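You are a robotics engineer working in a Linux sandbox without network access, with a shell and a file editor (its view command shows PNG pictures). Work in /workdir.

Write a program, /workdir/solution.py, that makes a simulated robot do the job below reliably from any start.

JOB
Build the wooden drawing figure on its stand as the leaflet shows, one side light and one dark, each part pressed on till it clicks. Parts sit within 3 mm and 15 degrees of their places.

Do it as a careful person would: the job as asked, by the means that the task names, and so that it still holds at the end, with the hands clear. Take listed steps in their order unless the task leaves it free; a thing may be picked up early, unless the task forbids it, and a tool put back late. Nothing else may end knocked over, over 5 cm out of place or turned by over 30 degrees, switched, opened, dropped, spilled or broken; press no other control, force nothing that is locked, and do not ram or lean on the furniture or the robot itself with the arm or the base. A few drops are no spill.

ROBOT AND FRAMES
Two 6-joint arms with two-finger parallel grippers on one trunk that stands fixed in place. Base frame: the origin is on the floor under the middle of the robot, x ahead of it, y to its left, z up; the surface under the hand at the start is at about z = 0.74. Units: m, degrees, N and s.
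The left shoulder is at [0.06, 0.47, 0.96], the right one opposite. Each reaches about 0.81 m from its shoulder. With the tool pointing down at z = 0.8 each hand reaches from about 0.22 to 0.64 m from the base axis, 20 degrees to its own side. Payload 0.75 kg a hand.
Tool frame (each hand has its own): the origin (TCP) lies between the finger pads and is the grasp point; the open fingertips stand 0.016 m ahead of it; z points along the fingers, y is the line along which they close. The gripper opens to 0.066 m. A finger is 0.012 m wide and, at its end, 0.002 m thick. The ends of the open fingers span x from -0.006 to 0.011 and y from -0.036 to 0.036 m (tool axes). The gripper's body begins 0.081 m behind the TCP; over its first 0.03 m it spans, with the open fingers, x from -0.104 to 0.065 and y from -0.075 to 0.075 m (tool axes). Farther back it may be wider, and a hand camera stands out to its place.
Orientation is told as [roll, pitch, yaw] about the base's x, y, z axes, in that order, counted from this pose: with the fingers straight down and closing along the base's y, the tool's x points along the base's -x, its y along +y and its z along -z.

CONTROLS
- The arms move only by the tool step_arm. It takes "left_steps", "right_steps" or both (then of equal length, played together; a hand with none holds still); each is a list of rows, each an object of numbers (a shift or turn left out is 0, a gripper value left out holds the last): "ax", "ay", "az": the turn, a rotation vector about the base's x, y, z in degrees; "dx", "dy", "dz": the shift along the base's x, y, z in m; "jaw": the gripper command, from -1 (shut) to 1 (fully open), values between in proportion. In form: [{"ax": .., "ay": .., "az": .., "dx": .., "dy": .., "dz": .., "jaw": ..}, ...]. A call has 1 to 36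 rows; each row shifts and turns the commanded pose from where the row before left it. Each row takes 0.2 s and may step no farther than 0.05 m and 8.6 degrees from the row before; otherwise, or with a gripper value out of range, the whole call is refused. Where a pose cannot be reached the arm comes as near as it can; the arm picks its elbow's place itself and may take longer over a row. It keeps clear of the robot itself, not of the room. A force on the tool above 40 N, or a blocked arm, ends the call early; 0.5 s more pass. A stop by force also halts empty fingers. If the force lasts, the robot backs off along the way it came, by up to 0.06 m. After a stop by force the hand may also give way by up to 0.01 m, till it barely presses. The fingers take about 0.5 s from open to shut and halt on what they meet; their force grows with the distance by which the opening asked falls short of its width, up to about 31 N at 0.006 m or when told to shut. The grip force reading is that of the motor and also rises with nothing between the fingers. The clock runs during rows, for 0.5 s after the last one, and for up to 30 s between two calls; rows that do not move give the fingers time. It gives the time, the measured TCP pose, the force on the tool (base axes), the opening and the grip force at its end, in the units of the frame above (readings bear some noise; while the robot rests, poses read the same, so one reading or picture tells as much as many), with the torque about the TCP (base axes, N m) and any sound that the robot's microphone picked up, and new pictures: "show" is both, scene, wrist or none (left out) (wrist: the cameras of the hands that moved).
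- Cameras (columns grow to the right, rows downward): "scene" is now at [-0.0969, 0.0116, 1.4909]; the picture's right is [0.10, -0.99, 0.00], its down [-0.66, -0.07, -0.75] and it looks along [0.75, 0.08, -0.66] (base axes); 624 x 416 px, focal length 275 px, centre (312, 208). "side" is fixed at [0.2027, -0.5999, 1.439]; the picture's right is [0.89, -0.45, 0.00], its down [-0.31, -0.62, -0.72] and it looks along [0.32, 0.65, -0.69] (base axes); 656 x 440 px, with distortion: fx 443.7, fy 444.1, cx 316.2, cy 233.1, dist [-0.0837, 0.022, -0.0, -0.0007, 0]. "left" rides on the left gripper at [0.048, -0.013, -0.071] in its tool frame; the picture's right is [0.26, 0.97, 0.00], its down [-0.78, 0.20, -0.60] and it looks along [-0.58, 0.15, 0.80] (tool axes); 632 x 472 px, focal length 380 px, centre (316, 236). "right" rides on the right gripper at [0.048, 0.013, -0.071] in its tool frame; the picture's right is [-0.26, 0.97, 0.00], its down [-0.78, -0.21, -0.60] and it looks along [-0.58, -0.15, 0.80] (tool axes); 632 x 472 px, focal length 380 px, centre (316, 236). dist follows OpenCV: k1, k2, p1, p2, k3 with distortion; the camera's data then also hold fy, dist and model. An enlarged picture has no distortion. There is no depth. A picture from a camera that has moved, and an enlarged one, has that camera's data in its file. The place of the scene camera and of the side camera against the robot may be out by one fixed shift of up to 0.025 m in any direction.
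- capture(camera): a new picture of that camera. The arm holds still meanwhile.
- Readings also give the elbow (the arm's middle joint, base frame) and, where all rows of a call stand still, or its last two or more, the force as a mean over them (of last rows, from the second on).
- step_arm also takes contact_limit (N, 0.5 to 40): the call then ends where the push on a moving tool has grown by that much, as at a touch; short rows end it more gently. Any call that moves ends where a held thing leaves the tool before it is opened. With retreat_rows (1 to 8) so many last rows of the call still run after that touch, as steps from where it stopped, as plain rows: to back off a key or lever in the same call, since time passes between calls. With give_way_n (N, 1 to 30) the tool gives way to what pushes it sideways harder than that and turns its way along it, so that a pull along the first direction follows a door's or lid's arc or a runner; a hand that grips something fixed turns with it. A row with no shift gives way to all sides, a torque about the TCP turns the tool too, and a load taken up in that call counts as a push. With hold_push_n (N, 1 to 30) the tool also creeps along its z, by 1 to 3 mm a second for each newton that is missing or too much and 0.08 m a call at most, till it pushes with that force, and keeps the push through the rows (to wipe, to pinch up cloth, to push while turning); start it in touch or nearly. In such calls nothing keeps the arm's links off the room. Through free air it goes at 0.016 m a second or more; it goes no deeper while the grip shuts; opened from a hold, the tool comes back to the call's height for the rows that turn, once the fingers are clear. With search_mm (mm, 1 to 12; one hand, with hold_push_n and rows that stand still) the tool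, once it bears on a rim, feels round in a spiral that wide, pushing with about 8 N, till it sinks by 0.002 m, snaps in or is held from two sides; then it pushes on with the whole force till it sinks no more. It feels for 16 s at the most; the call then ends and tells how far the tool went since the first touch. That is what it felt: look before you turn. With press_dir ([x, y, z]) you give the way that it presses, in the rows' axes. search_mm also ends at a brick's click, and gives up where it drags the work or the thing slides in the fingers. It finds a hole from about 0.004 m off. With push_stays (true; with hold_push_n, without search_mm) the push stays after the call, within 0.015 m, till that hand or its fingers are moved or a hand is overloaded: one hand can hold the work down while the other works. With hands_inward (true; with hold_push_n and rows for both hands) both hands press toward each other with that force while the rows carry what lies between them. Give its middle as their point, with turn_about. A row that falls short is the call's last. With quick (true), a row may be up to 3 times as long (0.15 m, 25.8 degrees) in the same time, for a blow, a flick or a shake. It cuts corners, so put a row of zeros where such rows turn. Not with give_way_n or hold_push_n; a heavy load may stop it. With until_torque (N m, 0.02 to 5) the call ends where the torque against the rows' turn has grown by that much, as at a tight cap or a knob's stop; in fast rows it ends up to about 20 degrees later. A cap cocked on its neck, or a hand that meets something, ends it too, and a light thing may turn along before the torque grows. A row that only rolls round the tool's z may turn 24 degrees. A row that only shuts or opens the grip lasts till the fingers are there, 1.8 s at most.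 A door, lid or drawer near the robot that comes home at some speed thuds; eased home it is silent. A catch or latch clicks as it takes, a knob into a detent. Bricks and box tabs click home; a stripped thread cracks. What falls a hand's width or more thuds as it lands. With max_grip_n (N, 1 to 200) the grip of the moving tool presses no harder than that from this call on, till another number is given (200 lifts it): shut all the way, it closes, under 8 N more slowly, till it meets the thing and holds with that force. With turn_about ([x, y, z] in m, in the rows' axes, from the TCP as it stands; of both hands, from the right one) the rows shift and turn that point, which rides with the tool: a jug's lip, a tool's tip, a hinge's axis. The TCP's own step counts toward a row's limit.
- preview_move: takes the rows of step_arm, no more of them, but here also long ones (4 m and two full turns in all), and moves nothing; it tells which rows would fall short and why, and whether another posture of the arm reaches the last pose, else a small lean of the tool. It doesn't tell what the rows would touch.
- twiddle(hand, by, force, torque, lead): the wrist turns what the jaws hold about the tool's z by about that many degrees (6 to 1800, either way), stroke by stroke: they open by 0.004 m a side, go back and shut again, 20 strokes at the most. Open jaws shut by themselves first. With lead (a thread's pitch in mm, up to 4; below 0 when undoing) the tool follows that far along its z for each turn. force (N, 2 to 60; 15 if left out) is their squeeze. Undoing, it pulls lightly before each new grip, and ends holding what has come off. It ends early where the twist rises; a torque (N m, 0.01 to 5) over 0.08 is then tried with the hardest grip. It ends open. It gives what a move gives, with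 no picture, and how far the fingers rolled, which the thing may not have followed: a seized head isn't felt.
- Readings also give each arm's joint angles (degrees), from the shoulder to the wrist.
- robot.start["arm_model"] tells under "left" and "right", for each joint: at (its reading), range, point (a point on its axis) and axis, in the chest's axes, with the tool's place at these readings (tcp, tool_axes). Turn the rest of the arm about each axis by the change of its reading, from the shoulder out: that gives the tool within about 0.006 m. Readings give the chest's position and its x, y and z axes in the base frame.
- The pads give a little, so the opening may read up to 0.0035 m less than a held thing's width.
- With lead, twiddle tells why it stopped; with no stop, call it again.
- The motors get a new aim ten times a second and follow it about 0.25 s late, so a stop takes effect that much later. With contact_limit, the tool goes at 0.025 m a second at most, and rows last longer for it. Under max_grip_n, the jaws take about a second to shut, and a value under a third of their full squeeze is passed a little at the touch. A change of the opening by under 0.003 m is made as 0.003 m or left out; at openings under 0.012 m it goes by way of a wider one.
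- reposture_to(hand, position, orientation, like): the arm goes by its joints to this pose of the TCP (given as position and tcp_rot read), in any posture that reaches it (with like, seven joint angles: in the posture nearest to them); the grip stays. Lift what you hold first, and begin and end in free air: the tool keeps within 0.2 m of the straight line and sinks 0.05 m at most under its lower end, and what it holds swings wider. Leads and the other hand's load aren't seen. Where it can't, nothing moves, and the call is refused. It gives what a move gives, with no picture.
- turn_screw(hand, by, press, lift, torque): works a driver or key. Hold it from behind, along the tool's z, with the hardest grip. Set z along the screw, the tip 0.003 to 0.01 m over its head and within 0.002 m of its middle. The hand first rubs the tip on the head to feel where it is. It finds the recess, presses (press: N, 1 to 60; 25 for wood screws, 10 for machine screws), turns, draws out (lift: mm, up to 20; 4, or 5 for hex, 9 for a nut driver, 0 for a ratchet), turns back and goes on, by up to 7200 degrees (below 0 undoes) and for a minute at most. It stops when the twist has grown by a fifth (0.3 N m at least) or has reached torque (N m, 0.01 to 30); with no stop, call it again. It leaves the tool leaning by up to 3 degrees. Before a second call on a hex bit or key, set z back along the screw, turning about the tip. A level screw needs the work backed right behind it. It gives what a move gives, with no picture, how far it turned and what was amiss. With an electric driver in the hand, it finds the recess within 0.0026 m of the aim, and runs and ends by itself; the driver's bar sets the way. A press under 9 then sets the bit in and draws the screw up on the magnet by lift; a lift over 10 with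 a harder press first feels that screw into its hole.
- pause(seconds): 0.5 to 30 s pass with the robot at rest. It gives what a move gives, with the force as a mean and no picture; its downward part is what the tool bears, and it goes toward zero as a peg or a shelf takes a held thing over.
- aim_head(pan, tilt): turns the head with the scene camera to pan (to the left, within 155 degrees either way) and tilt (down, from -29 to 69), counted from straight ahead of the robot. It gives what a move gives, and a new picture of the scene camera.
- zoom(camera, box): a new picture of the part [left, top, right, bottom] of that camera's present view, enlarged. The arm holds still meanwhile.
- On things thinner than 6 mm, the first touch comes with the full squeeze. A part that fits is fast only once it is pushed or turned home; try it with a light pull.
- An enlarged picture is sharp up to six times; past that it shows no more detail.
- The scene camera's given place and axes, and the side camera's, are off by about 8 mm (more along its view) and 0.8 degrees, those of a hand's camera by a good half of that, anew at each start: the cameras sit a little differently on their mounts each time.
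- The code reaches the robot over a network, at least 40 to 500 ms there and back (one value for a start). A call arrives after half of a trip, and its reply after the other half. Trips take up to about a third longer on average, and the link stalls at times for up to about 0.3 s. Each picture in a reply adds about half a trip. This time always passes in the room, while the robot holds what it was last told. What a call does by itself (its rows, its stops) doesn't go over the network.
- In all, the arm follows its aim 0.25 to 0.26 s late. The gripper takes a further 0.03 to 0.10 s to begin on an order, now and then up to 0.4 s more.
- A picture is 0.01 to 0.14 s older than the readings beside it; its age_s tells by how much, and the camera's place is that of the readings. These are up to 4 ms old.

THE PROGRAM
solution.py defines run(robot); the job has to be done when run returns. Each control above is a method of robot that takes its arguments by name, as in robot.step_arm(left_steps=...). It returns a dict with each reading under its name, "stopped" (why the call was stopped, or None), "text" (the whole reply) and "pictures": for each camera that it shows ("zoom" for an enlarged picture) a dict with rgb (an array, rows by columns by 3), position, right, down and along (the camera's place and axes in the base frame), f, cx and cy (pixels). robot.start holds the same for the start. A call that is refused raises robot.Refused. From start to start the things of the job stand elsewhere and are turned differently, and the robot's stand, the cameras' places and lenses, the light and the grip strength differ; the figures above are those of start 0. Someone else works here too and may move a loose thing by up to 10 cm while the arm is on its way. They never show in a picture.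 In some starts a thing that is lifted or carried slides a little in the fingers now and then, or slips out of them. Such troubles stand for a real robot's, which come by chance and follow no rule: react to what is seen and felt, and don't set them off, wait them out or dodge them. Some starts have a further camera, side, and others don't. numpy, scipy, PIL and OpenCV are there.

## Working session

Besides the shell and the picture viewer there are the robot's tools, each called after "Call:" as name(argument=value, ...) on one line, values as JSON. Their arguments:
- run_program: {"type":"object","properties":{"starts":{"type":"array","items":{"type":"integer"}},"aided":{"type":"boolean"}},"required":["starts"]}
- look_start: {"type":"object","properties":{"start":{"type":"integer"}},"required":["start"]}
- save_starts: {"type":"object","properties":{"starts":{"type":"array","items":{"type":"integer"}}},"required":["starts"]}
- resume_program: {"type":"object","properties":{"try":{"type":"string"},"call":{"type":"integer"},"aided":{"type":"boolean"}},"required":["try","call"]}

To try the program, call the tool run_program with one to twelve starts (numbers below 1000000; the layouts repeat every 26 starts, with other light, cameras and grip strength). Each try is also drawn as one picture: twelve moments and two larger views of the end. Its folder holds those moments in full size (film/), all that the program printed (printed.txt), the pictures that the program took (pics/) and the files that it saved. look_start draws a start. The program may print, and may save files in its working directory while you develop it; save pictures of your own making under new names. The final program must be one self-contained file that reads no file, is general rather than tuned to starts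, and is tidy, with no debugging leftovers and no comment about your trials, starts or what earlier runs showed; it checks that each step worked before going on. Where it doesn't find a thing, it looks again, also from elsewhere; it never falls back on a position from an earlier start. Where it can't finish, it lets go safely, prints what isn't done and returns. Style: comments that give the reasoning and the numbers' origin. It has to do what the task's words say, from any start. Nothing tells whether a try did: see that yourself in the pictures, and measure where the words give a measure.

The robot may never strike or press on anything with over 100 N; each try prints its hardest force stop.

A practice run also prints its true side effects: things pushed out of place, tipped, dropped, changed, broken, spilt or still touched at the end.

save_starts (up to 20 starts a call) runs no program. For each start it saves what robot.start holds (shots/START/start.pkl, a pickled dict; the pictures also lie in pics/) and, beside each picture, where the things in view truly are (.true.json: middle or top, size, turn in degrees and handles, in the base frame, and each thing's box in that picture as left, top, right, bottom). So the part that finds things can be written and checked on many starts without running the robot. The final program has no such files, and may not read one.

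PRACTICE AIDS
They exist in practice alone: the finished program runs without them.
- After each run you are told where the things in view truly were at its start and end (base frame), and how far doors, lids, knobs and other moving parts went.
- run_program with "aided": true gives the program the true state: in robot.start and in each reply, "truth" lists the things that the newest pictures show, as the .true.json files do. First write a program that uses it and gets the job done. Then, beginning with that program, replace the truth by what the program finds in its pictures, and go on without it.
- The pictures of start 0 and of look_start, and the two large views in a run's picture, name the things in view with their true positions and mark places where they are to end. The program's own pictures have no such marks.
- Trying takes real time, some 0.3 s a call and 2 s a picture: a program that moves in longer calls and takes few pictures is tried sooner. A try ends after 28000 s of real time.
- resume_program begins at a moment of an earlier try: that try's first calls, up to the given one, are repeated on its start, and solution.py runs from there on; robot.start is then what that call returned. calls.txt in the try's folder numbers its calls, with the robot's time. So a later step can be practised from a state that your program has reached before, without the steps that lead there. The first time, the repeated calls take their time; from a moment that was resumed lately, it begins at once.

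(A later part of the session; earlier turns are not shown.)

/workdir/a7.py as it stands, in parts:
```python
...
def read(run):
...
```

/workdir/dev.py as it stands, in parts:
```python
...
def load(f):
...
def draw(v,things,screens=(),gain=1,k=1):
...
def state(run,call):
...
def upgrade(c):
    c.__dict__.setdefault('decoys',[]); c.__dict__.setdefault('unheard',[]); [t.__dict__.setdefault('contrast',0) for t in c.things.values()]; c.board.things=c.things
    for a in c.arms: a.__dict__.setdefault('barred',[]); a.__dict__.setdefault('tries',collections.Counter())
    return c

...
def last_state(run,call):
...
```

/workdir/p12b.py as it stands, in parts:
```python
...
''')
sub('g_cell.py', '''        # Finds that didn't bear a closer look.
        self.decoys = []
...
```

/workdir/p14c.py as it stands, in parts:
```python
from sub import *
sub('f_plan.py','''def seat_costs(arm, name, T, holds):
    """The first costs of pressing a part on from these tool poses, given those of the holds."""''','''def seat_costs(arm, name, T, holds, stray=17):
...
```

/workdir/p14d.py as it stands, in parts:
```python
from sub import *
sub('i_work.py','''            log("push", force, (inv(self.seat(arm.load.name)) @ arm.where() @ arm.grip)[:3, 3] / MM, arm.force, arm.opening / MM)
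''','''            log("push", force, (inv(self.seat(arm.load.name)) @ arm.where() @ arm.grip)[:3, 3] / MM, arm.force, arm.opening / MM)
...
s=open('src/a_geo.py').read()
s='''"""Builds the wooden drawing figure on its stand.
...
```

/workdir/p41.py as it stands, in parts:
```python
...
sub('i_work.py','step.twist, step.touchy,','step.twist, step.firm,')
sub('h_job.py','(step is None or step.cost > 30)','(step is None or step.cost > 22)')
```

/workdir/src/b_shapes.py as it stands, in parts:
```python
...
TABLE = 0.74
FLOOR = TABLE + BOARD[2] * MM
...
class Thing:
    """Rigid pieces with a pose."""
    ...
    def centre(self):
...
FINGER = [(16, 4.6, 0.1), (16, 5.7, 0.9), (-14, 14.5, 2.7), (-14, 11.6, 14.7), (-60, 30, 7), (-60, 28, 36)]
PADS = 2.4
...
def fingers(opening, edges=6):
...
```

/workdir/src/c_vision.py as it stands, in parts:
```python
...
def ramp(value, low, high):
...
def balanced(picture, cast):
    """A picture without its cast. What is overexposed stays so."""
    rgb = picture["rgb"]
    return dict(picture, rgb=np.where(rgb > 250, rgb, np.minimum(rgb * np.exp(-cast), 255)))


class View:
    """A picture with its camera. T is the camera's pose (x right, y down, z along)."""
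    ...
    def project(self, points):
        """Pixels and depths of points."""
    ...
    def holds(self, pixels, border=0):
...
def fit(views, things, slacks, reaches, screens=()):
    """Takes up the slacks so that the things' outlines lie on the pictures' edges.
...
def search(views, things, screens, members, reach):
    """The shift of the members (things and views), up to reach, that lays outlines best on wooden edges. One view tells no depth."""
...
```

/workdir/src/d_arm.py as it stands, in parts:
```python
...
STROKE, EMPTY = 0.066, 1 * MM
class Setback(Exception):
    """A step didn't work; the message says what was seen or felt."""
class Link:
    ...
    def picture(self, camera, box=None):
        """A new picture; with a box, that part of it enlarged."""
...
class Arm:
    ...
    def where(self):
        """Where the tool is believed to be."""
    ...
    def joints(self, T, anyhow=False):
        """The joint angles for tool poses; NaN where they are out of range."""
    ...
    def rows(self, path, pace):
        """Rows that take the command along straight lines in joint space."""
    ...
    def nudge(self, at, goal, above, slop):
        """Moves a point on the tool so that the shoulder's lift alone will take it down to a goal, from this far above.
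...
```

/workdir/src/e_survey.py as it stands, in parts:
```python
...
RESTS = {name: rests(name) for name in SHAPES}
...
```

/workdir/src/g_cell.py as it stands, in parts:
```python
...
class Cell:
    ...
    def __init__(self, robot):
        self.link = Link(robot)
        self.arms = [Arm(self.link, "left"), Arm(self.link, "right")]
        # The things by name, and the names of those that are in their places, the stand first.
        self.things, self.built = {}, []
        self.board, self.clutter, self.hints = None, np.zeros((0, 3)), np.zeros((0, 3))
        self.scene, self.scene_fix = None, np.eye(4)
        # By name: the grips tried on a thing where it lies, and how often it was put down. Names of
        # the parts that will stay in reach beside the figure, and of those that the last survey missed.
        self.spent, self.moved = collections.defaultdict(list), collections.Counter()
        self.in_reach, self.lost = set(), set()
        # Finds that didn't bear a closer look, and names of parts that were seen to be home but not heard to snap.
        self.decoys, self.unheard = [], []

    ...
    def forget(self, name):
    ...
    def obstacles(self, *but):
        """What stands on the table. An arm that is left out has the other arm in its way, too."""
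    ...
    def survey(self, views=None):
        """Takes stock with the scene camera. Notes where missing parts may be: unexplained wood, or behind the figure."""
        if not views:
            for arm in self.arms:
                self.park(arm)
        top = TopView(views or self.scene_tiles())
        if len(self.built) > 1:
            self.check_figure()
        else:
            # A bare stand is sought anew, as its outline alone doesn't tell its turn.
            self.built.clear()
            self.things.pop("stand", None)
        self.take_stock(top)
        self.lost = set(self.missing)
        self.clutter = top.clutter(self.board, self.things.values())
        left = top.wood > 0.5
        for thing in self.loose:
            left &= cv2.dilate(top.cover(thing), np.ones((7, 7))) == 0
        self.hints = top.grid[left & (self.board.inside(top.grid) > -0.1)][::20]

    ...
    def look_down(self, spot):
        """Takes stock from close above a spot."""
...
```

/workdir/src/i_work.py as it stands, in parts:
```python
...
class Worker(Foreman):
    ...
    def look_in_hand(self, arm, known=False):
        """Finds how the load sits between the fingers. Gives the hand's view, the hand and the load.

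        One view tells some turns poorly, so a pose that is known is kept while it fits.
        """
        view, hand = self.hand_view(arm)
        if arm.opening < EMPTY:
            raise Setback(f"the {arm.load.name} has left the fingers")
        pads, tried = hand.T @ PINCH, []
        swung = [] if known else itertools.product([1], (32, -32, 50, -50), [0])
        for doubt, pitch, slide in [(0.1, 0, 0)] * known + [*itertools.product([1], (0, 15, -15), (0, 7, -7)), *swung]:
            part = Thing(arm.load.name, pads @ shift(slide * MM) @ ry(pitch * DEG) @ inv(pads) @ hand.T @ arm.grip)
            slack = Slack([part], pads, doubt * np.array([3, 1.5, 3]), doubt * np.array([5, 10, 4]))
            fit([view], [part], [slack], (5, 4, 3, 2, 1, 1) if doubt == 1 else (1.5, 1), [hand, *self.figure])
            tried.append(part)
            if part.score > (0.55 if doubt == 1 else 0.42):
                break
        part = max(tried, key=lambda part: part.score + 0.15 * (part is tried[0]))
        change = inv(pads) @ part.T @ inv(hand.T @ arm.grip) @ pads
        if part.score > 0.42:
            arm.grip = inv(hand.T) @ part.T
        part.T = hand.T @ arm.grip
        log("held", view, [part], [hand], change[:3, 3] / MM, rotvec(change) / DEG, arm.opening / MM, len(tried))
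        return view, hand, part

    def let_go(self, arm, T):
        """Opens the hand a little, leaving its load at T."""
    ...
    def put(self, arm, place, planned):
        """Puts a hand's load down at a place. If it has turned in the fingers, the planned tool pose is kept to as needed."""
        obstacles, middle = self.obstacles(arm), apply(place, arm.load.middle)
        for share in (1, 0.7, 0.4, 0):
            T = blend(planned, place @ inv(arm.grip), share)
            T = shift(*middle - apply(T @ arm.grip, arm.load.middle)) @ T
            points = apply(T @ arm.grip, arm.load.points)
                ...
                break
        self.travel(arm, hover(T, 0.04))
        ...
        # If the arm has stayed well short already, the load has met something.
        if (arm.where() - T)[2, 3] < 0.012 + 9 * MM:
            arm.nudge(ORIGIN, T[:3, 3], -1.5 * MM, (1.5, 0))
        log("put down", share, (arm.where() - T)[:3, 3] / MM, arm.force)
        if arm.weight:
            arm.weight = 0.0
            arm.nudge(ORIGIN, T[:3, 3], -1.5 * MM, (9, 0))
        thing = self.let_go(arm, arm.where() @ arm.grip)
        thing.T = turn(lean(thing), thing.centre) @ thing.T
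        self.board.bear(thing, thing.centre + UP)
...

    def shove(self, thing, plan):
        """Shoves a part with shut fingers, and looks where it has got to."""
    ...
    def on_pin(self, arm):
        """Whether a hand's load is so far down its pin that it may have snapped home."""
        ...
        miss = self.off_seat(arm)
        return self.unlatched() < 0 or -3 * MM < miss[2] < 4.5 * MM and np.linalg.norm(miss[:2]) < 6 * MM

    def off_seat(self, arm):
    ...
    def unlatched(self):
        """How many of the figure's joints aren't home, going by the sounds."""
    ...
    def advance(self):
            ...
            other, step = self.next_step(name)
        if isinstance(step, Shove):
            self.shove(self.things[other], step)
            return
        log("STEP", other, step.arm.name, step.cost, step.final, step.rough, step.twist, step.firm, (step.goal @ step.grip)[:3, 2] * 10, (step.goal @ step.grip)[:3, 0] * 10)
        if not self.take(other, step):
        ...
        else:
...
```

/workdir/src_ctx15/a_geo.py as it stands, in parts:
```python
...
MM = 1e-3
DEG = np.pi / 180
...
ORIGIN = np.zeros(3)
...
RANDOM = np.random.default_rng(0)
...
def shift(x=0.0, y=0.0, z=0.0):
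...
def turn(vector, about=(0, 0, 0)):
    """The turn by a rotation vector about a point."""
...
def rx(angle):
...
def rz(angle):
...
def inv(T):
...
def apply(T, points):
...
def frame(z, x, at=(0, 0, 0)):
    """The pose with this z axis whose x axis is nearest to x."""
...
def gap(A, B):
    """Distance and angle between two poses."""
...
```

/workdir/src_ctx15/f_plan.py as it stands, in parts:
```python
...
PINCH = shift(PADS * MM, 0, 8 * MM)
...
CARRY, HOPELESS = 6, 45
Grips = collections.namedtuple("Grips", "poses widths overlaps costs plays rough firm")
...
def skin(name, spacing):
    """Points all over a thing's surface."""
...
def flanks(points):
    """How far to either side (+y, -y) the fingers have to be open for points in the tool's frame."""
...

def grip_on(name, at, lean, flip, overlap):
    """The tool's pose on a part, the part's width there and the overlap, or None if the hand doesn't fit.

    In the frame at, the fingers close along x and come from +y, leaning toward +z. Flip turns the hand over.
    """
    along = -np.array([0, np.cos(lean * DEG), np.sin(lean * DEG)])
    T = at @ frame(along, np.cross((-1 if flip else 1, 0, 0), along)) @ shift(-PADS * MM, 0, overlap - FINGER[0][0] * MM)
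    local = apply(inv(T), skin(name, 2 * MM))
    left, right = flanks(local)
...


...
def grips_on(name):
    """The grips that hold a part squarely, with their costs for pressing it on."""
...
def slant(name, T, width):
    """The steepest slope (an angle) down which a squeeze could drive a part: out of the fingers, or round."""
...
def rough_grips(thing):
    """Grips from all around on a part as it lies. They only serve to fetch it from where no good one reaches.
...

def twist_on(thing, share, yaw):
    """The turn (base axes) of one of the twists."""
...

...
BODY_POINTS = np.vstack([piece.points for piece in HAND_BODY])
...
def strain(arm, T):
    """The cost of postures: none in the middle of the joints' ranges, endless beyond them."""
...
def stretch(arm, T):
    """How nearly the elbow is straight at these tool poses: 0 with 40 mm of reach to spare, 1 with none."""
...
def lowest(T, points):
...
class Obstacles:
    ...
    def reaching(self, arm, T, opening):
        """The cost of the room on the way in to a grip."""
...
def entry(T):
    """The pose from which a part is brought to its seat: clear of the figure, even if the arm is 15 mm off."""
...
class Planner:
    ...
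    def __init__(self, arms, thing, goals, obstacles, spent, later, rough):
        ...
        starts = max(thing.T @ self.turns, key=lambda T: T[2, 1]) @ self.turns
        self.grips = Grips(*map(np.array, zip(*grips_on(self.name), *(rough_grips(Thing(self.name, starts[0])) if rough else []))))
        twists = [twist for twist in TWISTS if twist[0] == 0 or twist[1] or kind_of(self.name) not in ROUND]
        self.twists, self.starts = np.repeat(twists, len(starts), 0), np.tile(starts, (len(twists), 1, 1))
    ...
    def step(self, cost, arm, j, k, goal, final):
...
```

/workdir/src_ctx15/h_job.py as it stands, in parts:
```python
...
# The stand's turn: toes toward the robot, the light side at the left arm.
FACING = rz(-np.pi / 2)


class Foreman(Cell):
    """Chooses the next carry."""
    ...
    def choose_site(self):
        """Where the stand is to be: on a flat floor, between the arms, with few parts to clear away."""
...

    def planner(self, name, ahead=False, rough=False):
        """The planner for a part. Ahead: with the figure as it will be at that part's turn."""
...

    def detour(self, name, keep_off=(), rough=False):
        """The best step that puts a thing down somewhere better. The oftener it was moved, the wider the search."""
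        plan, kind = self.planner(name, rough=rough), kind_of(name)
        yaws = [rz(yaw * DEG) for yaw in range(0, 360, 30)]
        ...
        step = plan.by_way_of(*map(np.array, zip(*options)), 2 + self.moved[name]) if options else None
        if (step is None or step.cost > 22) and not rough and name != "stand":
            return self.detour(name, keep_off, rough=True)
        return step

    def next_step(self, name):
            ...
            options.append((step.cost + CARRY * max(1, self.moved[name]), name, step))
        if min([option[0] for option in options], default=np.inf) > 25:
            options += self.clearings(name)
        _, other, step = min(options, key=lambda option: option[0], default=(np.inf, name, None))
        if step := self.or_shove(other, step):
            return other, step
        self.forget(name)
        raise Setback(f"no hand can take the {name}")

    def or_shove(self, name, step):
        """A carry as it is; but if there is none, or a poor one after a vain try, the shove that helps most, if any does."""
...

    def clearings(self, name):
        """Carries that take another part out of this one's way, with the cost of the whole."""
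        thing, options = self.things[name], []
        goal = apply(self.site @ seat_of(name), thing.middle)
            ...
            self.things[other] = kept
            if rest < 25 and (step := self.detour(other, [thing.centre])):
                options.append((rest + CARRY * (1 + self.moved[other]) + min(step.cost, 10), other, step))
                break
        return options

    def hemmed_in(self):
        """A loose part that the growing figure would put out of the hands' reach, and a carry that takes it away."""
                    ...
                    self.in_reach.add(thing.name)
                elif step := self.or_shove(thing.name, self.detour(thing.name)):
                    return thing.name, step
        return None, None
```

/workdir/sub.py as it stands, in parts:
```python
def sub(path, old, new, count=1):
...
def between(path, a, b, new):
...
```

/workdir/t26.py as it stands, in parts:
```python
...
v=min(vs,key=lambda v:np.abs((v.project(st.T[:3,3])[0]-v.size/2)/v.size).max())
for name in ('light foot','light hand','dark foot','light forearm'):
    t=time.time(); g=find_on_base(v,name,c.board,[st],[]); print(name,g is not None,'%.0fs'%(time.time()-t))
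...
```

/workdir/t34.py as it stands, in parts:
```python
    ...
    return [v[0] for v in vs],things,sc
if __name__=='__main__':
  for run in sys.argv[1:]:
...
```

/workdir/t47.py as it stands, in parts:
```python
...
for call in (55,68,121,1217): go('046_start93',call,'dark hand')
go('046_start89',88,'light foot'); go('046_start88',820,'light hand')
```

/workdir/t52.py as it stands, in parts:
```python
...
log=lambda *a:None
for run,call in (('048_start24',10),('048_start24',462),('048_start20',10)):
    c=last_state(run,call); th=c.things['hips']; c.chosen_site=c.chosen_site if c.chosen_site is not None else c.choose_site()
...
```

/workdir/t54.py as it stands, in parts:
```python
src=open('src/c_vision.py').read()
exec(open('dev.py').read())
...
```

```bash
cd /workdir && python3 - <<'E'
from sub import *
sub('c_vision.py','''np.where(rgb > 250, rgb, np.minimum(rgb * np.exp(-cast), 255)))''','''np.minimum(rgb * np.exp(-cast * ramp(rgb, 255, 215)), 255))''')
sub('c_vision.py','''    rgb = picture["rgb"]
    return dict''','''    rgb = picture["rgb"].astype(np.float32)
    return dict''')
sub('f_plan.py','''def twist_on(''','''def squeezed(thing, T):
    """Follows a lying part while a squeeze turns it and drives it along the floor, for as long as the slope is over 11 degrees.

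    Gives the tool's pose on it at the end, and its width there.
    """
    up, pads = thing.T[2, :3], (T @ PINCH)[:3, 3]
    points = skin(thing.name, 1.2 * MM)
    points = points[np.linalg.norm(np.cross(points - pads, T[:3, 1]), axis=1) < 0.035]
    width = sum(flanks(apply(inv(T), points)))
    for _ in range(14):
        options = [(shift(*way * np.cross(up, T[:3, 1])) @ T, way) for way in (2 * MM, -2 * MM)]
        options += [(turn(yaw * up, (T @ PINCH)[:3, 3]) @ T, yaw * width * 0.7) for yaw in (5 * DEG, -5 * DEG)]
        widths = np.array([sum(flanks(apply(inv(moved), points))) for moved, _ in options])
        slopes = (width - widths) / np.abs([2 * way for _, way in options])
        if slopes.max() < np.tan(11 * DEG) or width < EMPTY:
            return T, width
        left, right = flanks(apply(inv(options[slopes.argmax()][0]), points))
        T, width = options[slopes.argmax()][0] @ shift(0, (left - right) / 2, 0), left + right
    return T, 0


def far_grips(arms, thing):
    """Grips anywhere on a part at the limit of the arms' reach, however askew, if the squeeze lays it straight in the fingers."""
    points = apply(thing.T, skin(thing.name, 4 * MM))
    points = points[np.unique(np.round(points[:, :2] / (5 * MM)), axis=0, return_index=True)[1]]
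    points[:, 2] = thing.centre[2]
    ways = list(itertools.product(range(0, 360, 6), ((34, False), (40, False), (46, True), (51, True))))
    hands = np.array([rz(yaw * DEG) @ rx(np.pi / 2) @ tool_at(*way, 7 * MM) for yaw, way in ways])
    T = np.array([shift(*point) for point in points])[:, None] @ hands
    costs, out = np.min([strain(arm, T) + 10 * stretch(arm, T) for arm in arms], axis=0), []
    fair = np.argwhere(np.isfinite(costs))
    for j, k in RANDOM.permutation(fair)[:1000]:
        grip = grip_on(thing.name, inv(thing.T) @ shift(*points[j]) @ rz(ways[k][0] * DEG) @ rx(np.pi / 2), *ways[k][1], 7 * MM)
        if grip and grip[1] < STROKE - 8 * MM:
            end, width = squeezed(thing, grip[0])
            if width > 6 * MM:
                slid, turned = gap(grip[0] @ PINCH, end @ PINCH)
                lever = np.linalg.norm((end @ PINCH)[:3, 3] - thing.middle)
                cost = ((slant(thing.name, end, width) / (8 * DEG)) ** 2 + (turned / (15 * DEG)) ** 2 + (slid / (4 * MM)) ** 2
                        + (lever / 0.015) ** 2 + costs[j, k] / 2)
                out += [(*grip, np.inf, 0, 10 + cost, False)] * int(cost < 30)
    return out


def twist_on(''')
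sub('f_plan.py','''def grip_on(name, at, lean, flip, overlap):
    """The tool's pose on a part, the part's width there and the overlap, or None if the hand doesn't fit.

    In the frame at, the fingers close along x and come from +y, leaning toward +z. Flip turns the hand over.
    """
    along = -np.array([0, np.cos(lean * DEG), np.sin(lean * DEG)])
    T = at @ frame(along, np.cross((-1 if flip else 1, 0, 0), along)) @ shift(-PADS * MM, 0, overlap - FINGER[0][0] * MM)
''','''def tool_at(lean, flip, overlap):
    """The tool's pose where the fingers close along x and come from +y, leaning toward +z. Flip turns the hand over."""
    along = -np.array([0, np.cos(lean * DEG), np.sin(lean * DEG)])
    return frame(along, np.cross((-1 if flip else 1, 0, 0), along)) @ shift(-PADS * MM, 0, overlap - FINGER[0][0] * MM)


def grip_on(name, at, lean, flip, overlap):
    """The tool's pose at a frame on a part, the part's width there and the overlap, or None if the hand doesn't fit."""
    T = at @ tool_at(lean, flip, overlap)
''')
sub('f_plan.py','''        self.grips = Grips(*map(np.array, zip(*grips_on(self.name), *(rough_grips(Thing(self.name, starts[0])) if rough else []))))
''','''        lying = Thing(self.name, starts[0])
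        others = (rough_grips(lying) if rough else []) + (far_grips(arms, lying) if rough > 1 else [])
        self.grips = Grips(*map(np.array, zip(*grips_on(self.name), *others)))
''')
sub('h_job.py','ahead=False, rough=False)','ahead=False, rough=0)')
sub('h_job.py','''    def detour(self, name, keep_off=(), rough=False):
        """The best step that puts a thing down somewhere better. The oftener it was moved, the wider the search."""
''','''    def detour(self, name, keep_off=(), rough=0):
        """The best step that puts a thing down somewhere better. The oftener it was moved, the wider the search.

        Where good grips don't serve, rough ones are added (1), and then far ones (2).
        """
''')
sub('h_job.py','''        if (step is None or step.cost > 22) and not rough and name != "stand":
            return self.detour(name, keep_off, rough=True)
''','''        far = min(np.linalg.norm(plan.thing.centre - arm.shoulder) for arm in self.arms) > 0.68
        if (step is None or step.cost > 22) and rough <= far and name != "stand":
            return self.detour(name, keep_off, rough + 1)
''')
E
cat > t55.py <<'E'
exec(open('dev.py').read())
log=lambda *a:None
def report(c,name):
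    th=c.things[name]; t=time.time(); s=c.detour(name)
    if not s: 
        pl=c.planner(name,rough=2); print('none',len(pl.grips.rough),(pl.grips.rough>0).sum(),[(a.name,int(np.isfinite(pl.takes[a][1]).sum())) for a in c.arms]); return
    T=s.start@s.grip; e,w=squeezed(Thing(name,s.start),s.grip)
    print(name,round(s.cost,1),s.arm.name,s.rough,s.firm,'w',round(s.width*1e3,1),'->',round(w*1e3,1),'turn',round(gap(e,s.grip)[1]/DEG),'pinch',(s.grip@PINCH)[:3,3]*1e3,'->',(e@PINCH)[:3,3]*1e3,'closing',e[:3,1],'z',T[:3,2],'q',s.arm.joints(T,True)/DEG,round(time.time()-t,1))
    return s
if __name__=='__main__':
  for run,call in (('048_start24',10),('048_start24',462),('048_start20',10)):
    c=last_state(run,call); c.chosen_site=c.chosen_site if c.chosen_site is not None else c.choose_site()
    th=c.things['hips']; print(run,call); report(c,'hips')
    if '20' in run:
        for yaw in (0,180):
          for roll in (8,-8):
            th.T=shift(.636,-.018,TABLE)@rz((78+yaw)*DEG)@RESTS['hips'][0]@rz(roll*DEG); print(th.T[:3,2],th.T[:3,0]); report(c,'hips')
E
OMP_NUM_THREADS=1 python3 t55.py
```

```text
048_start24 10
hips 46.7 left True False w 52.7 -> 48.8 turn 5 pinch [10.87  2.92 19.75] -> [13.74  3.31 19.62] closing [-0.69  0.03  0.73] z [ 0.66 -0.29 -0.69] q [ 39.13  68.73  42.83 -25.66  25.7   34.05] 10.9
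048_start24 462
hips 46.9 left True False w 52.5 -> 49.6 turn 5 pinch [10.49  2.76 19.17] -> [11.3   2.71 18.25] closing [-0.66  0.04  0.75] z [ 0.66 -0.29 -0.69] q [ 39.37  68.93  42.43 -25.8   25.98  34.3 ] 9.9
048_start20 10
hips 33.6 right True False w 45.5 -> 45.5 turn 0 pinch [-9.33 -3.51 10.13] -> [-9.33 -3.51 10.13] closing [ 0.54 -0.55 -0.63] z [ 0.42  0.58 -0.69] q [ 34.22  68.91  42.04  30.9   28.29 -41.81] 15.2
[ 0.96 -0.2  -0.17] [0.23 0.96 0.14]
hips 24.6 right True False w 35.1 -> 35.1 turn 0 pinch [-17.41   2.72  13.66] -> [-17.41   2.72  13.66] closing [ 0.28 -0.21 -0.94] z [ 0.36  0.62 -0.69] q [ 31.77  70.02  40.3   38.27  33.33 -53.84] 18.3
[ 0.96 -0.2  -0.17] [ 0.18  0.97 -0.14]
hips 29.5 right True False w 35.1 -> 34.5 turn 0 pinch [-18.68  -2.34  13.76] -> [-20.64  -2.68  13.4 ] closing [ 0.33 -0.12 -0.94] z [ 0.36  0.62 -0.69] q [ 31.68  69.75  40.86  38.62  33.15 -54.3 ] 16.7
[-0.96  0.2  -0.17] [-0.23 -0.96  0.14]
hips 29.0 right True False w 36.1 -> 36.0 turn 0 pinch [21.   -2.   17.48] -> [21.   -2.   17.48] closing [-0.28  0.21  0.94] z [ 0.36  0.62 -0.69] q [ 31.46  69.42  41.55  39.13  33.   -55.  ] 13.8
[-0.96  0.2  -0.17] [-0.18 -0.97 -0.14]
hips 25.1 right True False w 35.6 -> 34.9 turn 5 pinch [26.76  4.75 17.69] -> [26.97  4.63 16.86] closing [-0.25  0.14  0.96] z [ 0.36  0.62 -0.69] q [ 31.03  67.99  44.52  41.    32.08 -57.4 ] 11.2
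```

```bash
cd /workdir && ls runs/048_start20/pics | head -14; python3 - <<'E'
exec(open('dev.py').read())
ims=[]
for run in ('048_start20','048_start24'):
    c=state(run,10); h=c.things['hips']
    for f in sorted(glob.glob(f'runs/{run}/pics/0[01]*zoom*.png'))[:8]:
        v=View(load(f)); v.T=c.scene_fix@v.T; p=v.project(h.centre)[0]
        if v.holds(p,10):
            im=draw(v,[h],k=4); raw=cv2.resize(v.rgb[:,:,::-1].astype(np.uint8),None,fx=4,fy=4); x,y=(p*4).astype(int)
            for i in (raw,im): ims.append(np.pad(i,((300,300),(300,300),(0,0)))[y+100:y+500,x+100:x+500])
            break
cv2.imwrite('v/a.png',np.hstack(ims))
E
```

```text
000_left.json
000_left.png
000_right.json
000_right.png
000_scene.json
000_scene.png
000_side.json
000_side.png
003_scene.json
003_scene.png
004_zoom.json
004_zoom.png
005_zoom.json
005_zoom.png
```

View /workdir/v/a.png

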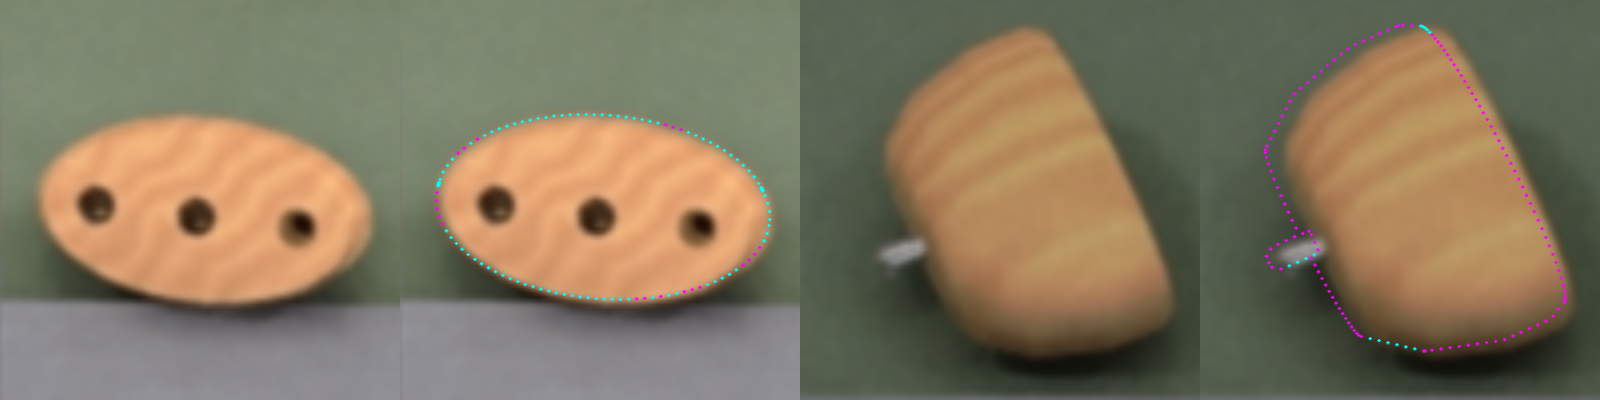

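```bash
cd /workdir && cat > t56.py <<'E'
exec(open('dev.py').read())
log=lambda *a:None
c=last_state('048_start24',10); c.chosen_site=c.choose_site(); thing=c.things['hips']; arms=c.arms; ob=c.obstacles(thing)
points = apply(thing.T, skin(thing.name, 4 * MM))
points = points[np.unique(np.round(points[:, :2] / (4 * MM)), axis=0, return_index=True)[1]]
points[:, 2] = thing.centre[2]
ways = list(itertools.product(range(0, 360, 6), ((34, False), (40, False), (46, True), (51, True),(56,True))))
hands = np.array([rz(yaw * DEG) @ rx(np.pi / 2) @ tool_at(*way, 7 * MM) for yaw, way in ways])
T = np.array([shift(*point) for point in points])[:, None] @ hands
costs=np.min([strain(arm, T) + 10 * stretch(arm, T) for arm in arms], axis=0)
fair = np.argwhere(np.isfinite(costs)); print(len(points),len(fair)); rows=[]
for j,k in fair:
    if lowest(T[j,k],BODY_POINTS)<FLOOR+6*MM: continue
    grip = grip_on(thing.name, inv(thing.T) @ shift(*points[j]) @ rz(ways[k][0] * DEG) @ rx(np.pi / 2), *ways[k][1], 7 * MM)
    if grip and grip[1] < STROKE - 8 * MM:
        end,w=squeezed(thing,grip[0])
        if w>6*MM:
            slid,turned=gap(grip[0]@PINCH,end@PINCH)
            rows.append((round(slant('hips',end,w)/DEG),ways[k],round(costs[j,k]),round(grip[1]*1e3),round(w*1e3),round(turned/DEG),round(slid*1e3),((end@PINCH)[:3,3]*1e3).round(),end[:3,1],round(ob.reaching(arms[0],thing.T@grip[0],min(grip[1]+.013,.066)),1)))
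print(len(rows))
for r in sorted(rows,key=lambda r:r[0])[:45]: print(*r)
print('endwise')
for r in sorted([r for r in rows if abs(r[8][2])>.9],key=lambda r:r[0])[:20]: print(*r)
E
OMP_NUM_THREADS=1 python3 t56.py
```

```text
145 585
162
0 (252, (56, True)) 7 49 49 0 0 [15.  4. 21.] [-0.67  0.03  0.74] inf
0 (252, (56, True)) 7 49 49 0 0 [15.  4. 21.] [-0.67  0.03  0.74] inf
0 (252, (56, True)) 7 49 49 0 0 [14.  3. 20.] [-0.67  0.03  0.74] inf
0 (252, (51, True)) 8 49 49 0 0 [14.  3. 19.] [-0.67  0.03  0.74] inf
0 (252, (51, True)) 7 49 49 0 0 [15.  4. 21.] [-0.67  0.03  0.74] inf
0 (252, (51, True)) 6 49 49 0 0 [15.  4. 21.] [-0.67  0.03  0.74] inf
0 (252, (56, True)) 5 49 49 0 0 [15.  4. 21.] [-0.67  0.03  0.74] inf
0 (252, (56, True)) 6 49 49 0 2 [15.  3. 20.] [-0.67  0.03  0.74] inf
0 (252, (46, True)) 7 49 49 0 0 [15.  4. 21.] [-0.67  0.03  0.74] inf
0 (252, (51, True)) 5 49 49 0 0 [15.  4. 21.] [-0.67  0.03  0.74] inf
0 (252, (56, True)) 4 49 49 0 0 [15.  4. 21.] [-0.67  0.03  0.74] inf
0 (252, (51, True)) 7 49 49 0 2 [14.  3. 20.] [-0.67  0.03  0.74] inf
0 (252, (56, True)) 5 49 49 0 2 [14.  3. 20.] [-0.67  0.03  0.74] inf
0 (252, (46, True)) 8 49 49 0 2 [14.  3. 20.] [-0.67  0.03  0.74] inf
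0 (252, (51, True)) 6 51 49 0 2 [14.  3. 20.] [-0.67  0.03  0.74] inf
0 (252, (56, True)) 5 51 49 0 2 [14.  3. 20.] [-0.67  0.03  0.74] inf
0 (252, (46, True)) 6 49 49 0 0 [14.  3. 20.] [-0.67  0.03  0.74] inf
0 (252, (51, True)) 5 49 49 0 0 [14.  3. 20.] [-0.67  0.03  0.74] inf
0 (252, (46, True)) 6 49 49 0 0 [15.  4. 21.] [-0.67  0.03  0.74] inf
0 (252, (51, True)) 4 49 49 0 0 [15.  4. 21.] [-0.67  0.03  0.74] inf
0 (246, (46, True)) 7 53 49 5 3 [14.  3. 20.] [-0.69  0.03  0.73] 3.9
1 (252, (46, True)) 7 49 49 0 0 [16.  4. 21.] [-0.67  0.03  0.74] inf
2 (252, (56, True)) 6 49 49 0 0 [17.  4. 22.] [-0.67  0.03  0.74] inf
2 (252, (56, True)) 6 49 49 0 0 [15.  4. 21.] [-0.67  0.03  0.74] inf
2 (252, (56, True)) 5 49 49 0 0 [16.  4. 22.] [-0.67  0.03  0.74] inf
2 (252, (51, True)) 6 49 49 0 0 [16.  4. 21.] [-0.67  0.03  0.74] inf
2 (252, (56, True)) 5 49 49 0 0 [16.  4. 21.] [-0.67  0.03  0.74] inf
2 (252, (46, True)) 6 49 49 0 0 [15.  4. 21.] [-0.67  0.03  0.74] inf
2 (252, (51, True)) 5 49 49 0 0 [16.  4. 21.] [-0.67  0.03  0.74] inf
2 (252, (40, False)) 9 49 49 0 0 [15.  4. 21.] [ 0.67 -0.03 -0.74] inf
3 (240, (46, True)) 9 58 49 15 5 [12.  3. 18.] [-0.63  0.05  0.77] inf
3 (258, (56, True)) 5 49 49 0 0 [14.  3. 20.] [-0.59  0.06  0.8 ] inf
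3 (258, (56, True)) 6 48 49 0 0 [12.  3. 18.] [-0.59  0.06  0.8 ] inf
3 (258, (56, True)) 5 49 49 0 0 [12.  3. 18.] [-0.59  0.06  0.8 ] inf
3 (258, (51, True)) 6 49 49 0 0 [12.  3. 19.] [-0.59  0.06  0.8 ] inf
3 (258, (56, True)) 4 49 49 0 0 [12.  3. 19.] [-0.59  0.06  0.8 ] inf
3 (258, (46, True)) 7 49 49 0 0 [13.  3. 19.] [-0.59  0.06  0.8 ] inf
3 (258, (51, True)) 5 49 49 0 0 [13.  3. 19.] [-0.59  0.06  0.8 ] inf
3 (258, (56, True)) 4 49 49 0 0 [13.  3. 19.] [-0.59  0.06  0.8 ] inf
3 (252, (56, True)) 7 54 49 5 5 [11.  3. 18.] [-0.61  0.05  0.79] inf
3 (252, (56, True)) 6 53 49 5 3 [11.  3. 18.] [-0.61  0.05  0.79] inf
3 (258, (56, True)) 5 48 49 0 0 [11.  2. 18.] [-0.59  0.06  0.8 ] inf
4 (252, (51, True)) 7 49 49 0 0 [13.  3. 19.] [-0.67  0.03  0.74] inf
4 (258, (51, True)) 7 49 49 0 0 [14.  3. 20.] [-0.59  0.06  0.8 ] inf
4 (258, (51, True)) 6 49 49 0 0 [14.  3. 20.] [-0.59  0.06  0.8 ] inf
endwise
6 (252, (51, True)) 8 55 41 35 3 [ 3.  2. 19.] [-0.13  0.15  0.98] inf
6 (252, (51, True)) 8 55 41 35 4 [ 2.  1. 19.] [-0.13  0.15  0.98] inf
6 (252, (51, True)) 8 55 41 35 5 [ 1.  1. 19.] [-0.13  0.15  0.98] inf
7 (252, (56, True)) 8 55 40 35 5 [ 1.  1. 19.] [-0.13  0.15  0.98] inf
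7 (252, (56, True)) 7 55 41 35 5 [ 1.  1. 19.] [-0.13  0.15  0.98] inf
13 (252, (56, True)) 8 54 40 35 7 [-2.  1. 19.] [-0.13  0.15  0.98] inf
```

```bash
cd /workdir && python3 - <<'E'
from sub import *
between('f_plan.py','def far_grips(','def twist_on(','''def far_grips(arms, thing):
    """Grips anywhere on a part at the limit of the arms' reach, however askew, if they end in a hold when squeezed.

    Those cost least that also hold when the fingers come 3 mm or 5 degrees off.
    """
    points = apply(thing.T, skin(thing.name, 4 * MM))
    points = points[np.unique(np.round(points[:, :2] / (5 * MM)), axis=0, return_index=True)[1]]
    points[:, 2] = thing.centre[2]
    spots = np.array([shift(*point) @ rz(yaw * DEG) @ rx(np.pi / 2) for point in points for yaw in range(0, 360, 6)])
    ways, found = ((34, False), (40, False), (46, True), (51, True), (56, True)), []
    T = spots[:, None] @ np.array([tool_at(*way, 8 * MM) for way in ways])
    costs = np.min([strain(arm, T) + 10 * stretch(arm, T) for arm in arms], axis=0)
    for j, k in RANDOM.permutation(np.argwhere(np.isfinite(costs) & (lowest(T, BODY_POINTS) > FLOOR + 6 * MM)))[:800]:
        grip = grip_on(thing.name, inv(thing.T) @ spots[j], *ways[k], 8 * MM)
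        if grip and grip[1] < STROKE - 8 * MM:
            end, width = squeezed(thing, grip[0])
            slid, turned = gap(grip[0] @ PINCH, end @ PINCH)
            lever = np.linalg.norm((end @ PINCH)[:3, 3] - thing.middle)
            if width > 6 * MM:
                cost = np.square([slant(thing.name, end, width) / (8 * DEG), turned / (15 * DEG), slid / (4 * MM), lever / 0.015]).sum()
                found.append((cost + costs[j, k] / 2, grip))
    out, up = [], thing.T[2, :3]
    for cost, grip in sorted(found, key=lambda entry: entry[0])[:100]:
        pads, across = (grip[0] @ PINCH)[:3, 3], np.cross(up, grip[0][:3, 1])
        errors = [error for s in (1, -1) for error in (shift(*s * 3 * MM * across), turn(s * 5 * DEG * up, pads))]
        cost += 4 * sum(squeezed(thing, error @ grip[0])[1] < 6 * MM for error in errors)
        out += [(*grip, np.inf, 0, 8 + cost, False)] * int(cost < 30)
    return out


''')
sub('h_job.py','''        if min([option[0] for option in options], default=np.inf) > 25:
            options += self.clearings(name)
        _, other, step = min(options, key=lambda option: option[0], default=(np.inf, name, None))
        if step := self.or_shove(other, step):
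            return other, step
        self.forget(name)
        raise Setback(f"no hand can take the {name}")
''','''        other, step = self.easiest(name, options, 25)
        if step is None:
            self.forget(name)
            raise Setback(f"no hand can take the {name}")
        return other, step

    def easiest(self, name, options, limit):
        """The cheapest of a part's options (cost, part, step). Above a limit, clearing its way is an option, too."""
        if not options and name not in self.eyed:
            return name, LOOK
        if min([option[0] for option in options], default=np.inf) > limit:
            options = options + self.clearings(name)
        _, other, step = min(options, key=lambda option: option[0], default=(np.inf, name, None))
        return other, self.or_shove(other, step)
''')
sub('h_job.py','''            if rest < 25 and (step := self.detour(other, [thing.centre])):
                options.append((rest + CARRY * (1 + self.moved[other]) + min(step.cost, 10), other, step))
                break
''','''            if rest < least - CARRY and (step := self.detour(other, [thing.centre])):
                options.append((rest + CARRY * (1 + self.moved[other]) + min(step.cost, 10), other, step))
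                if rest < 25:
                    break
''')
sub('h_job.py','''    def clearings(self, name):
        """Carries that take another part out of this one's way, with the cost of the whole."""
''','''    def clearings(self, name, least):
        """Carries that take another part out of this one's way, with the cost of the whole, where that may be under the least so far."""
''')
sub('h_job.py','''        if min([option[0] for option in options], default=np.inf) > limit:
            options = options + self.clearings(name)
''','''        if (least := min([option[0] for option in options], default=np.inf)) > limit:
            options = options + self.clearings(name, least)
''')
sub('h_job.py','''                elif step := self.or_shove(thing.name, self.detour(thing.name)):
                    return thing.name, step
''','''                    continue
                step = self.detour(thing.name)
                other, step = self.easiest(thing.name, [(step.cost + CARRY, thing.name, step)] if step else [], 41)
                if step:
                    return other, step
''')
sub('h_job.py','''FACING = rz(-np.pi / 2)
''','''FACING = rz(-np.pi / 2)
# Stands for a close look instead of a carry: from afar, a part that no hand can take may only seem to lie so.
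LOOK = "look"
''')
sub('g_cell.py','''        # By name: the grips tried on a thing where it lies, and how often it was put down. Names of
        # the parts that will stay in reach beside the figure, and of those that the last survey missed.
''','''        # By name: the grips tried on a thing where it lies, and how often it was put down. Names of the parts that will
        # stay in reach beside the figure, that the last survey missed, and that have had a close look since it.
''')
sub('g_cell.py','''        self.in_reach, self.lost = set(), set()
''','''        self.in_reach, self.lost, self.eyed = set(), set(), set()
''')
sub('g_cell.py','''        self.lost = set(self.missing)
''','''        self.lost, self.eyed = set(self.missing), set()
''')
sub('i_work.py','''        if isinstance(step, Shove):
            self.shove(self.things[other], step)
            return
        log(''','''        if step is LOOK:
            self.eyed.add(other)
            self.look_down(self.things[other].centre)
            return
        if isinstance(step, Shove):
            self.shove(self.things[other], step)
            return
        log(''')
# on the pin
sub('i_work.py','''        return self.unlatched() < 0 or -3 * MM < miss[2] < 4.5 * MM and np.linalg.norm(miss[:2]) < 6 * MM
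''','''        # Right over its pin a part can't truly be below its seat; then its place in the fingers is misjudged.
        return self.unlatched() < 0 or miss[2] < 4.5 * MM and np.linalg.norm(miss[:2]) < (6 if miss[2] > -3 * MM else 3) * MM
''')
sub('i_work.py','''        swung = [] if known else itertools.product([1], (32, -32, 50, -50), [0])
        for doubt, pitch, slide in [(0.1, 0, 0)] * known + [*itertools.product([1], (0, 15, -15), (0, 7, -7)), *swung]:
''','''        swung = [] if known else itertools.product([1], (32, -32, 50, -50), [0])
        # On its pin a part can't have turned far, but against the wood below it its outline may show poorly.
        others = [] if known and self.on_pin(arm) else [*itertools.product([1], (0, 15, -15), (0, 7, -7)), *swung]
        for doubt, pitch, slide in [(0.1, 0, 0)] * known + others:
''')
sub('i_work.py','''        if (arm.where() - T)[2, 3] < 0.012 + 9 * MM:
            arm.nudge(ORIGIN, T[:3, 3], -1.5 * MM, (1.5, 0))
''','''        if (arm.where() - T)[2, 3] < 0.012 + 9 * MM:
            try:
                arm.nudge(ORIGIN, T[:3, 3], -1.5 * MM, (1.5, 0))
            except Setback:
                # Whatever has stopped the arm bears the load now.
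                self.let_go(arm, arm.where() @ arm.grip)
                raise
''')
E
sed -i "s/c.__dict__.setdefault('decoys',\[\]);/c.__dict__.setdefault('eyed',set()); c.__dict__.setdefault('decoys',[]);/" dev.py
cat > t57.py <<'E'
exec(open('t55.py').read().split("if __name__")[0])
for run,call in (('048_start24',10),('048_start20',10)):
    c=last_state(run,call); c.chosen_site=c.choose_site()
    if '24' in run: c.moved['dark foot']=c.moved['light hand']=1
    for k in range(4):
        t=time.time(); o,s=c.hemmed_in()
        if s is None: print('none'); break
        if s is LOOK: print('look',o); c.eyed.add(o); continue
        print(run,o,s.arm.name,round(s.cost,1),type(s).__name__,round(time.time()-t))
        if o=='hips': report(c,'hips'); break
        c.things[o].T=s.goal; c.moved[o]+=1
E
OMP_NUM_THREADS=1 python3 t57.py; grep -n "def nudge" -A28 src/d_arm.py
```

```text
048_start24 head left 0.8 Step 52
048_start24 hips left 26.2 Step 13
hips 26.2 left True False w 49.2 -> 49.2 turn 0 pinch [16.62  3.45 22.08] -> [16.62  3.45 22.08] closing [-0.67  0.03  0.74] z [ 0.68 -0.22 -0.69] q [ 40.99  68.98  42.45 -34.77  29.51  47.56] 14.9
048_start20 hips right 49.4 Step 55
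hips 49.4 right True False w 48.1 -> 48.4 turn 0 pinch [-5.3  -3.58 11.41] -> [-5.3  -3.58 11.41] closing [ 0.63 -0.51 -0.58] z [ 0.48  0.53 -0.69] q [ 35.95  68.67  42.68  21.02  24.75 -27.67] 30.9
235:    def nudge(self, at, goal, above, slop):
236-        """Moves a point on the tool so that the shoulder's lift alone will take it down to a goal, from this far above.
237-
238-        Only joints that are off by more than the slop (mm: across, along that way) turn; the fewer
239-        do, the less the tool scatters. Tells whether none had to.
240-        """
241-        slopes = self.slopes(self.q, at)[:, :3]
242-        miss = goal - apply(self.where(), at)
243-        change = np.linalg.solve(slopes, miss)
244-        change *= np.abs(change) * np.linalg.norm(np.cross(slopes.T, unit(slopes[:, 1])), axis=1) > slop[0] * MM
245-        change[2] = max(change[2], STRAIGHT - self.q[2])
246-        rise = (miss - slopes @ change)[2] + above
247-        if not change.any() and abs(rise) < slop[1] * MM:
248-            return True
249-        change[1] = rise / slopes[2, 1]
250-        self.slide([np.r_[self.q[:3] + change, self.goal[3:]]], 0.25, (1, 1, 1, 0, 0, 0))
251-        return False
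252-
253-    def settle(self, at, goal, above, slop):
254-        return any(self.nudge(at, goal, above, slop) for _ in range(7))
255-
256-    def jaws(self, opening):
257-        self.step([{"jaw": float(np.clip(2 * opening / STROKE - 1, -1, 1))}])
258-
259-    def shut(self, force=200):
260-        """Closes the fingers with this force. Under 8 N they go slowly, so that a part settles between them."""
261-        self.step([{"jaw": -1}, {}] + [{}] * (force < 8), max_grip_n=force)
```

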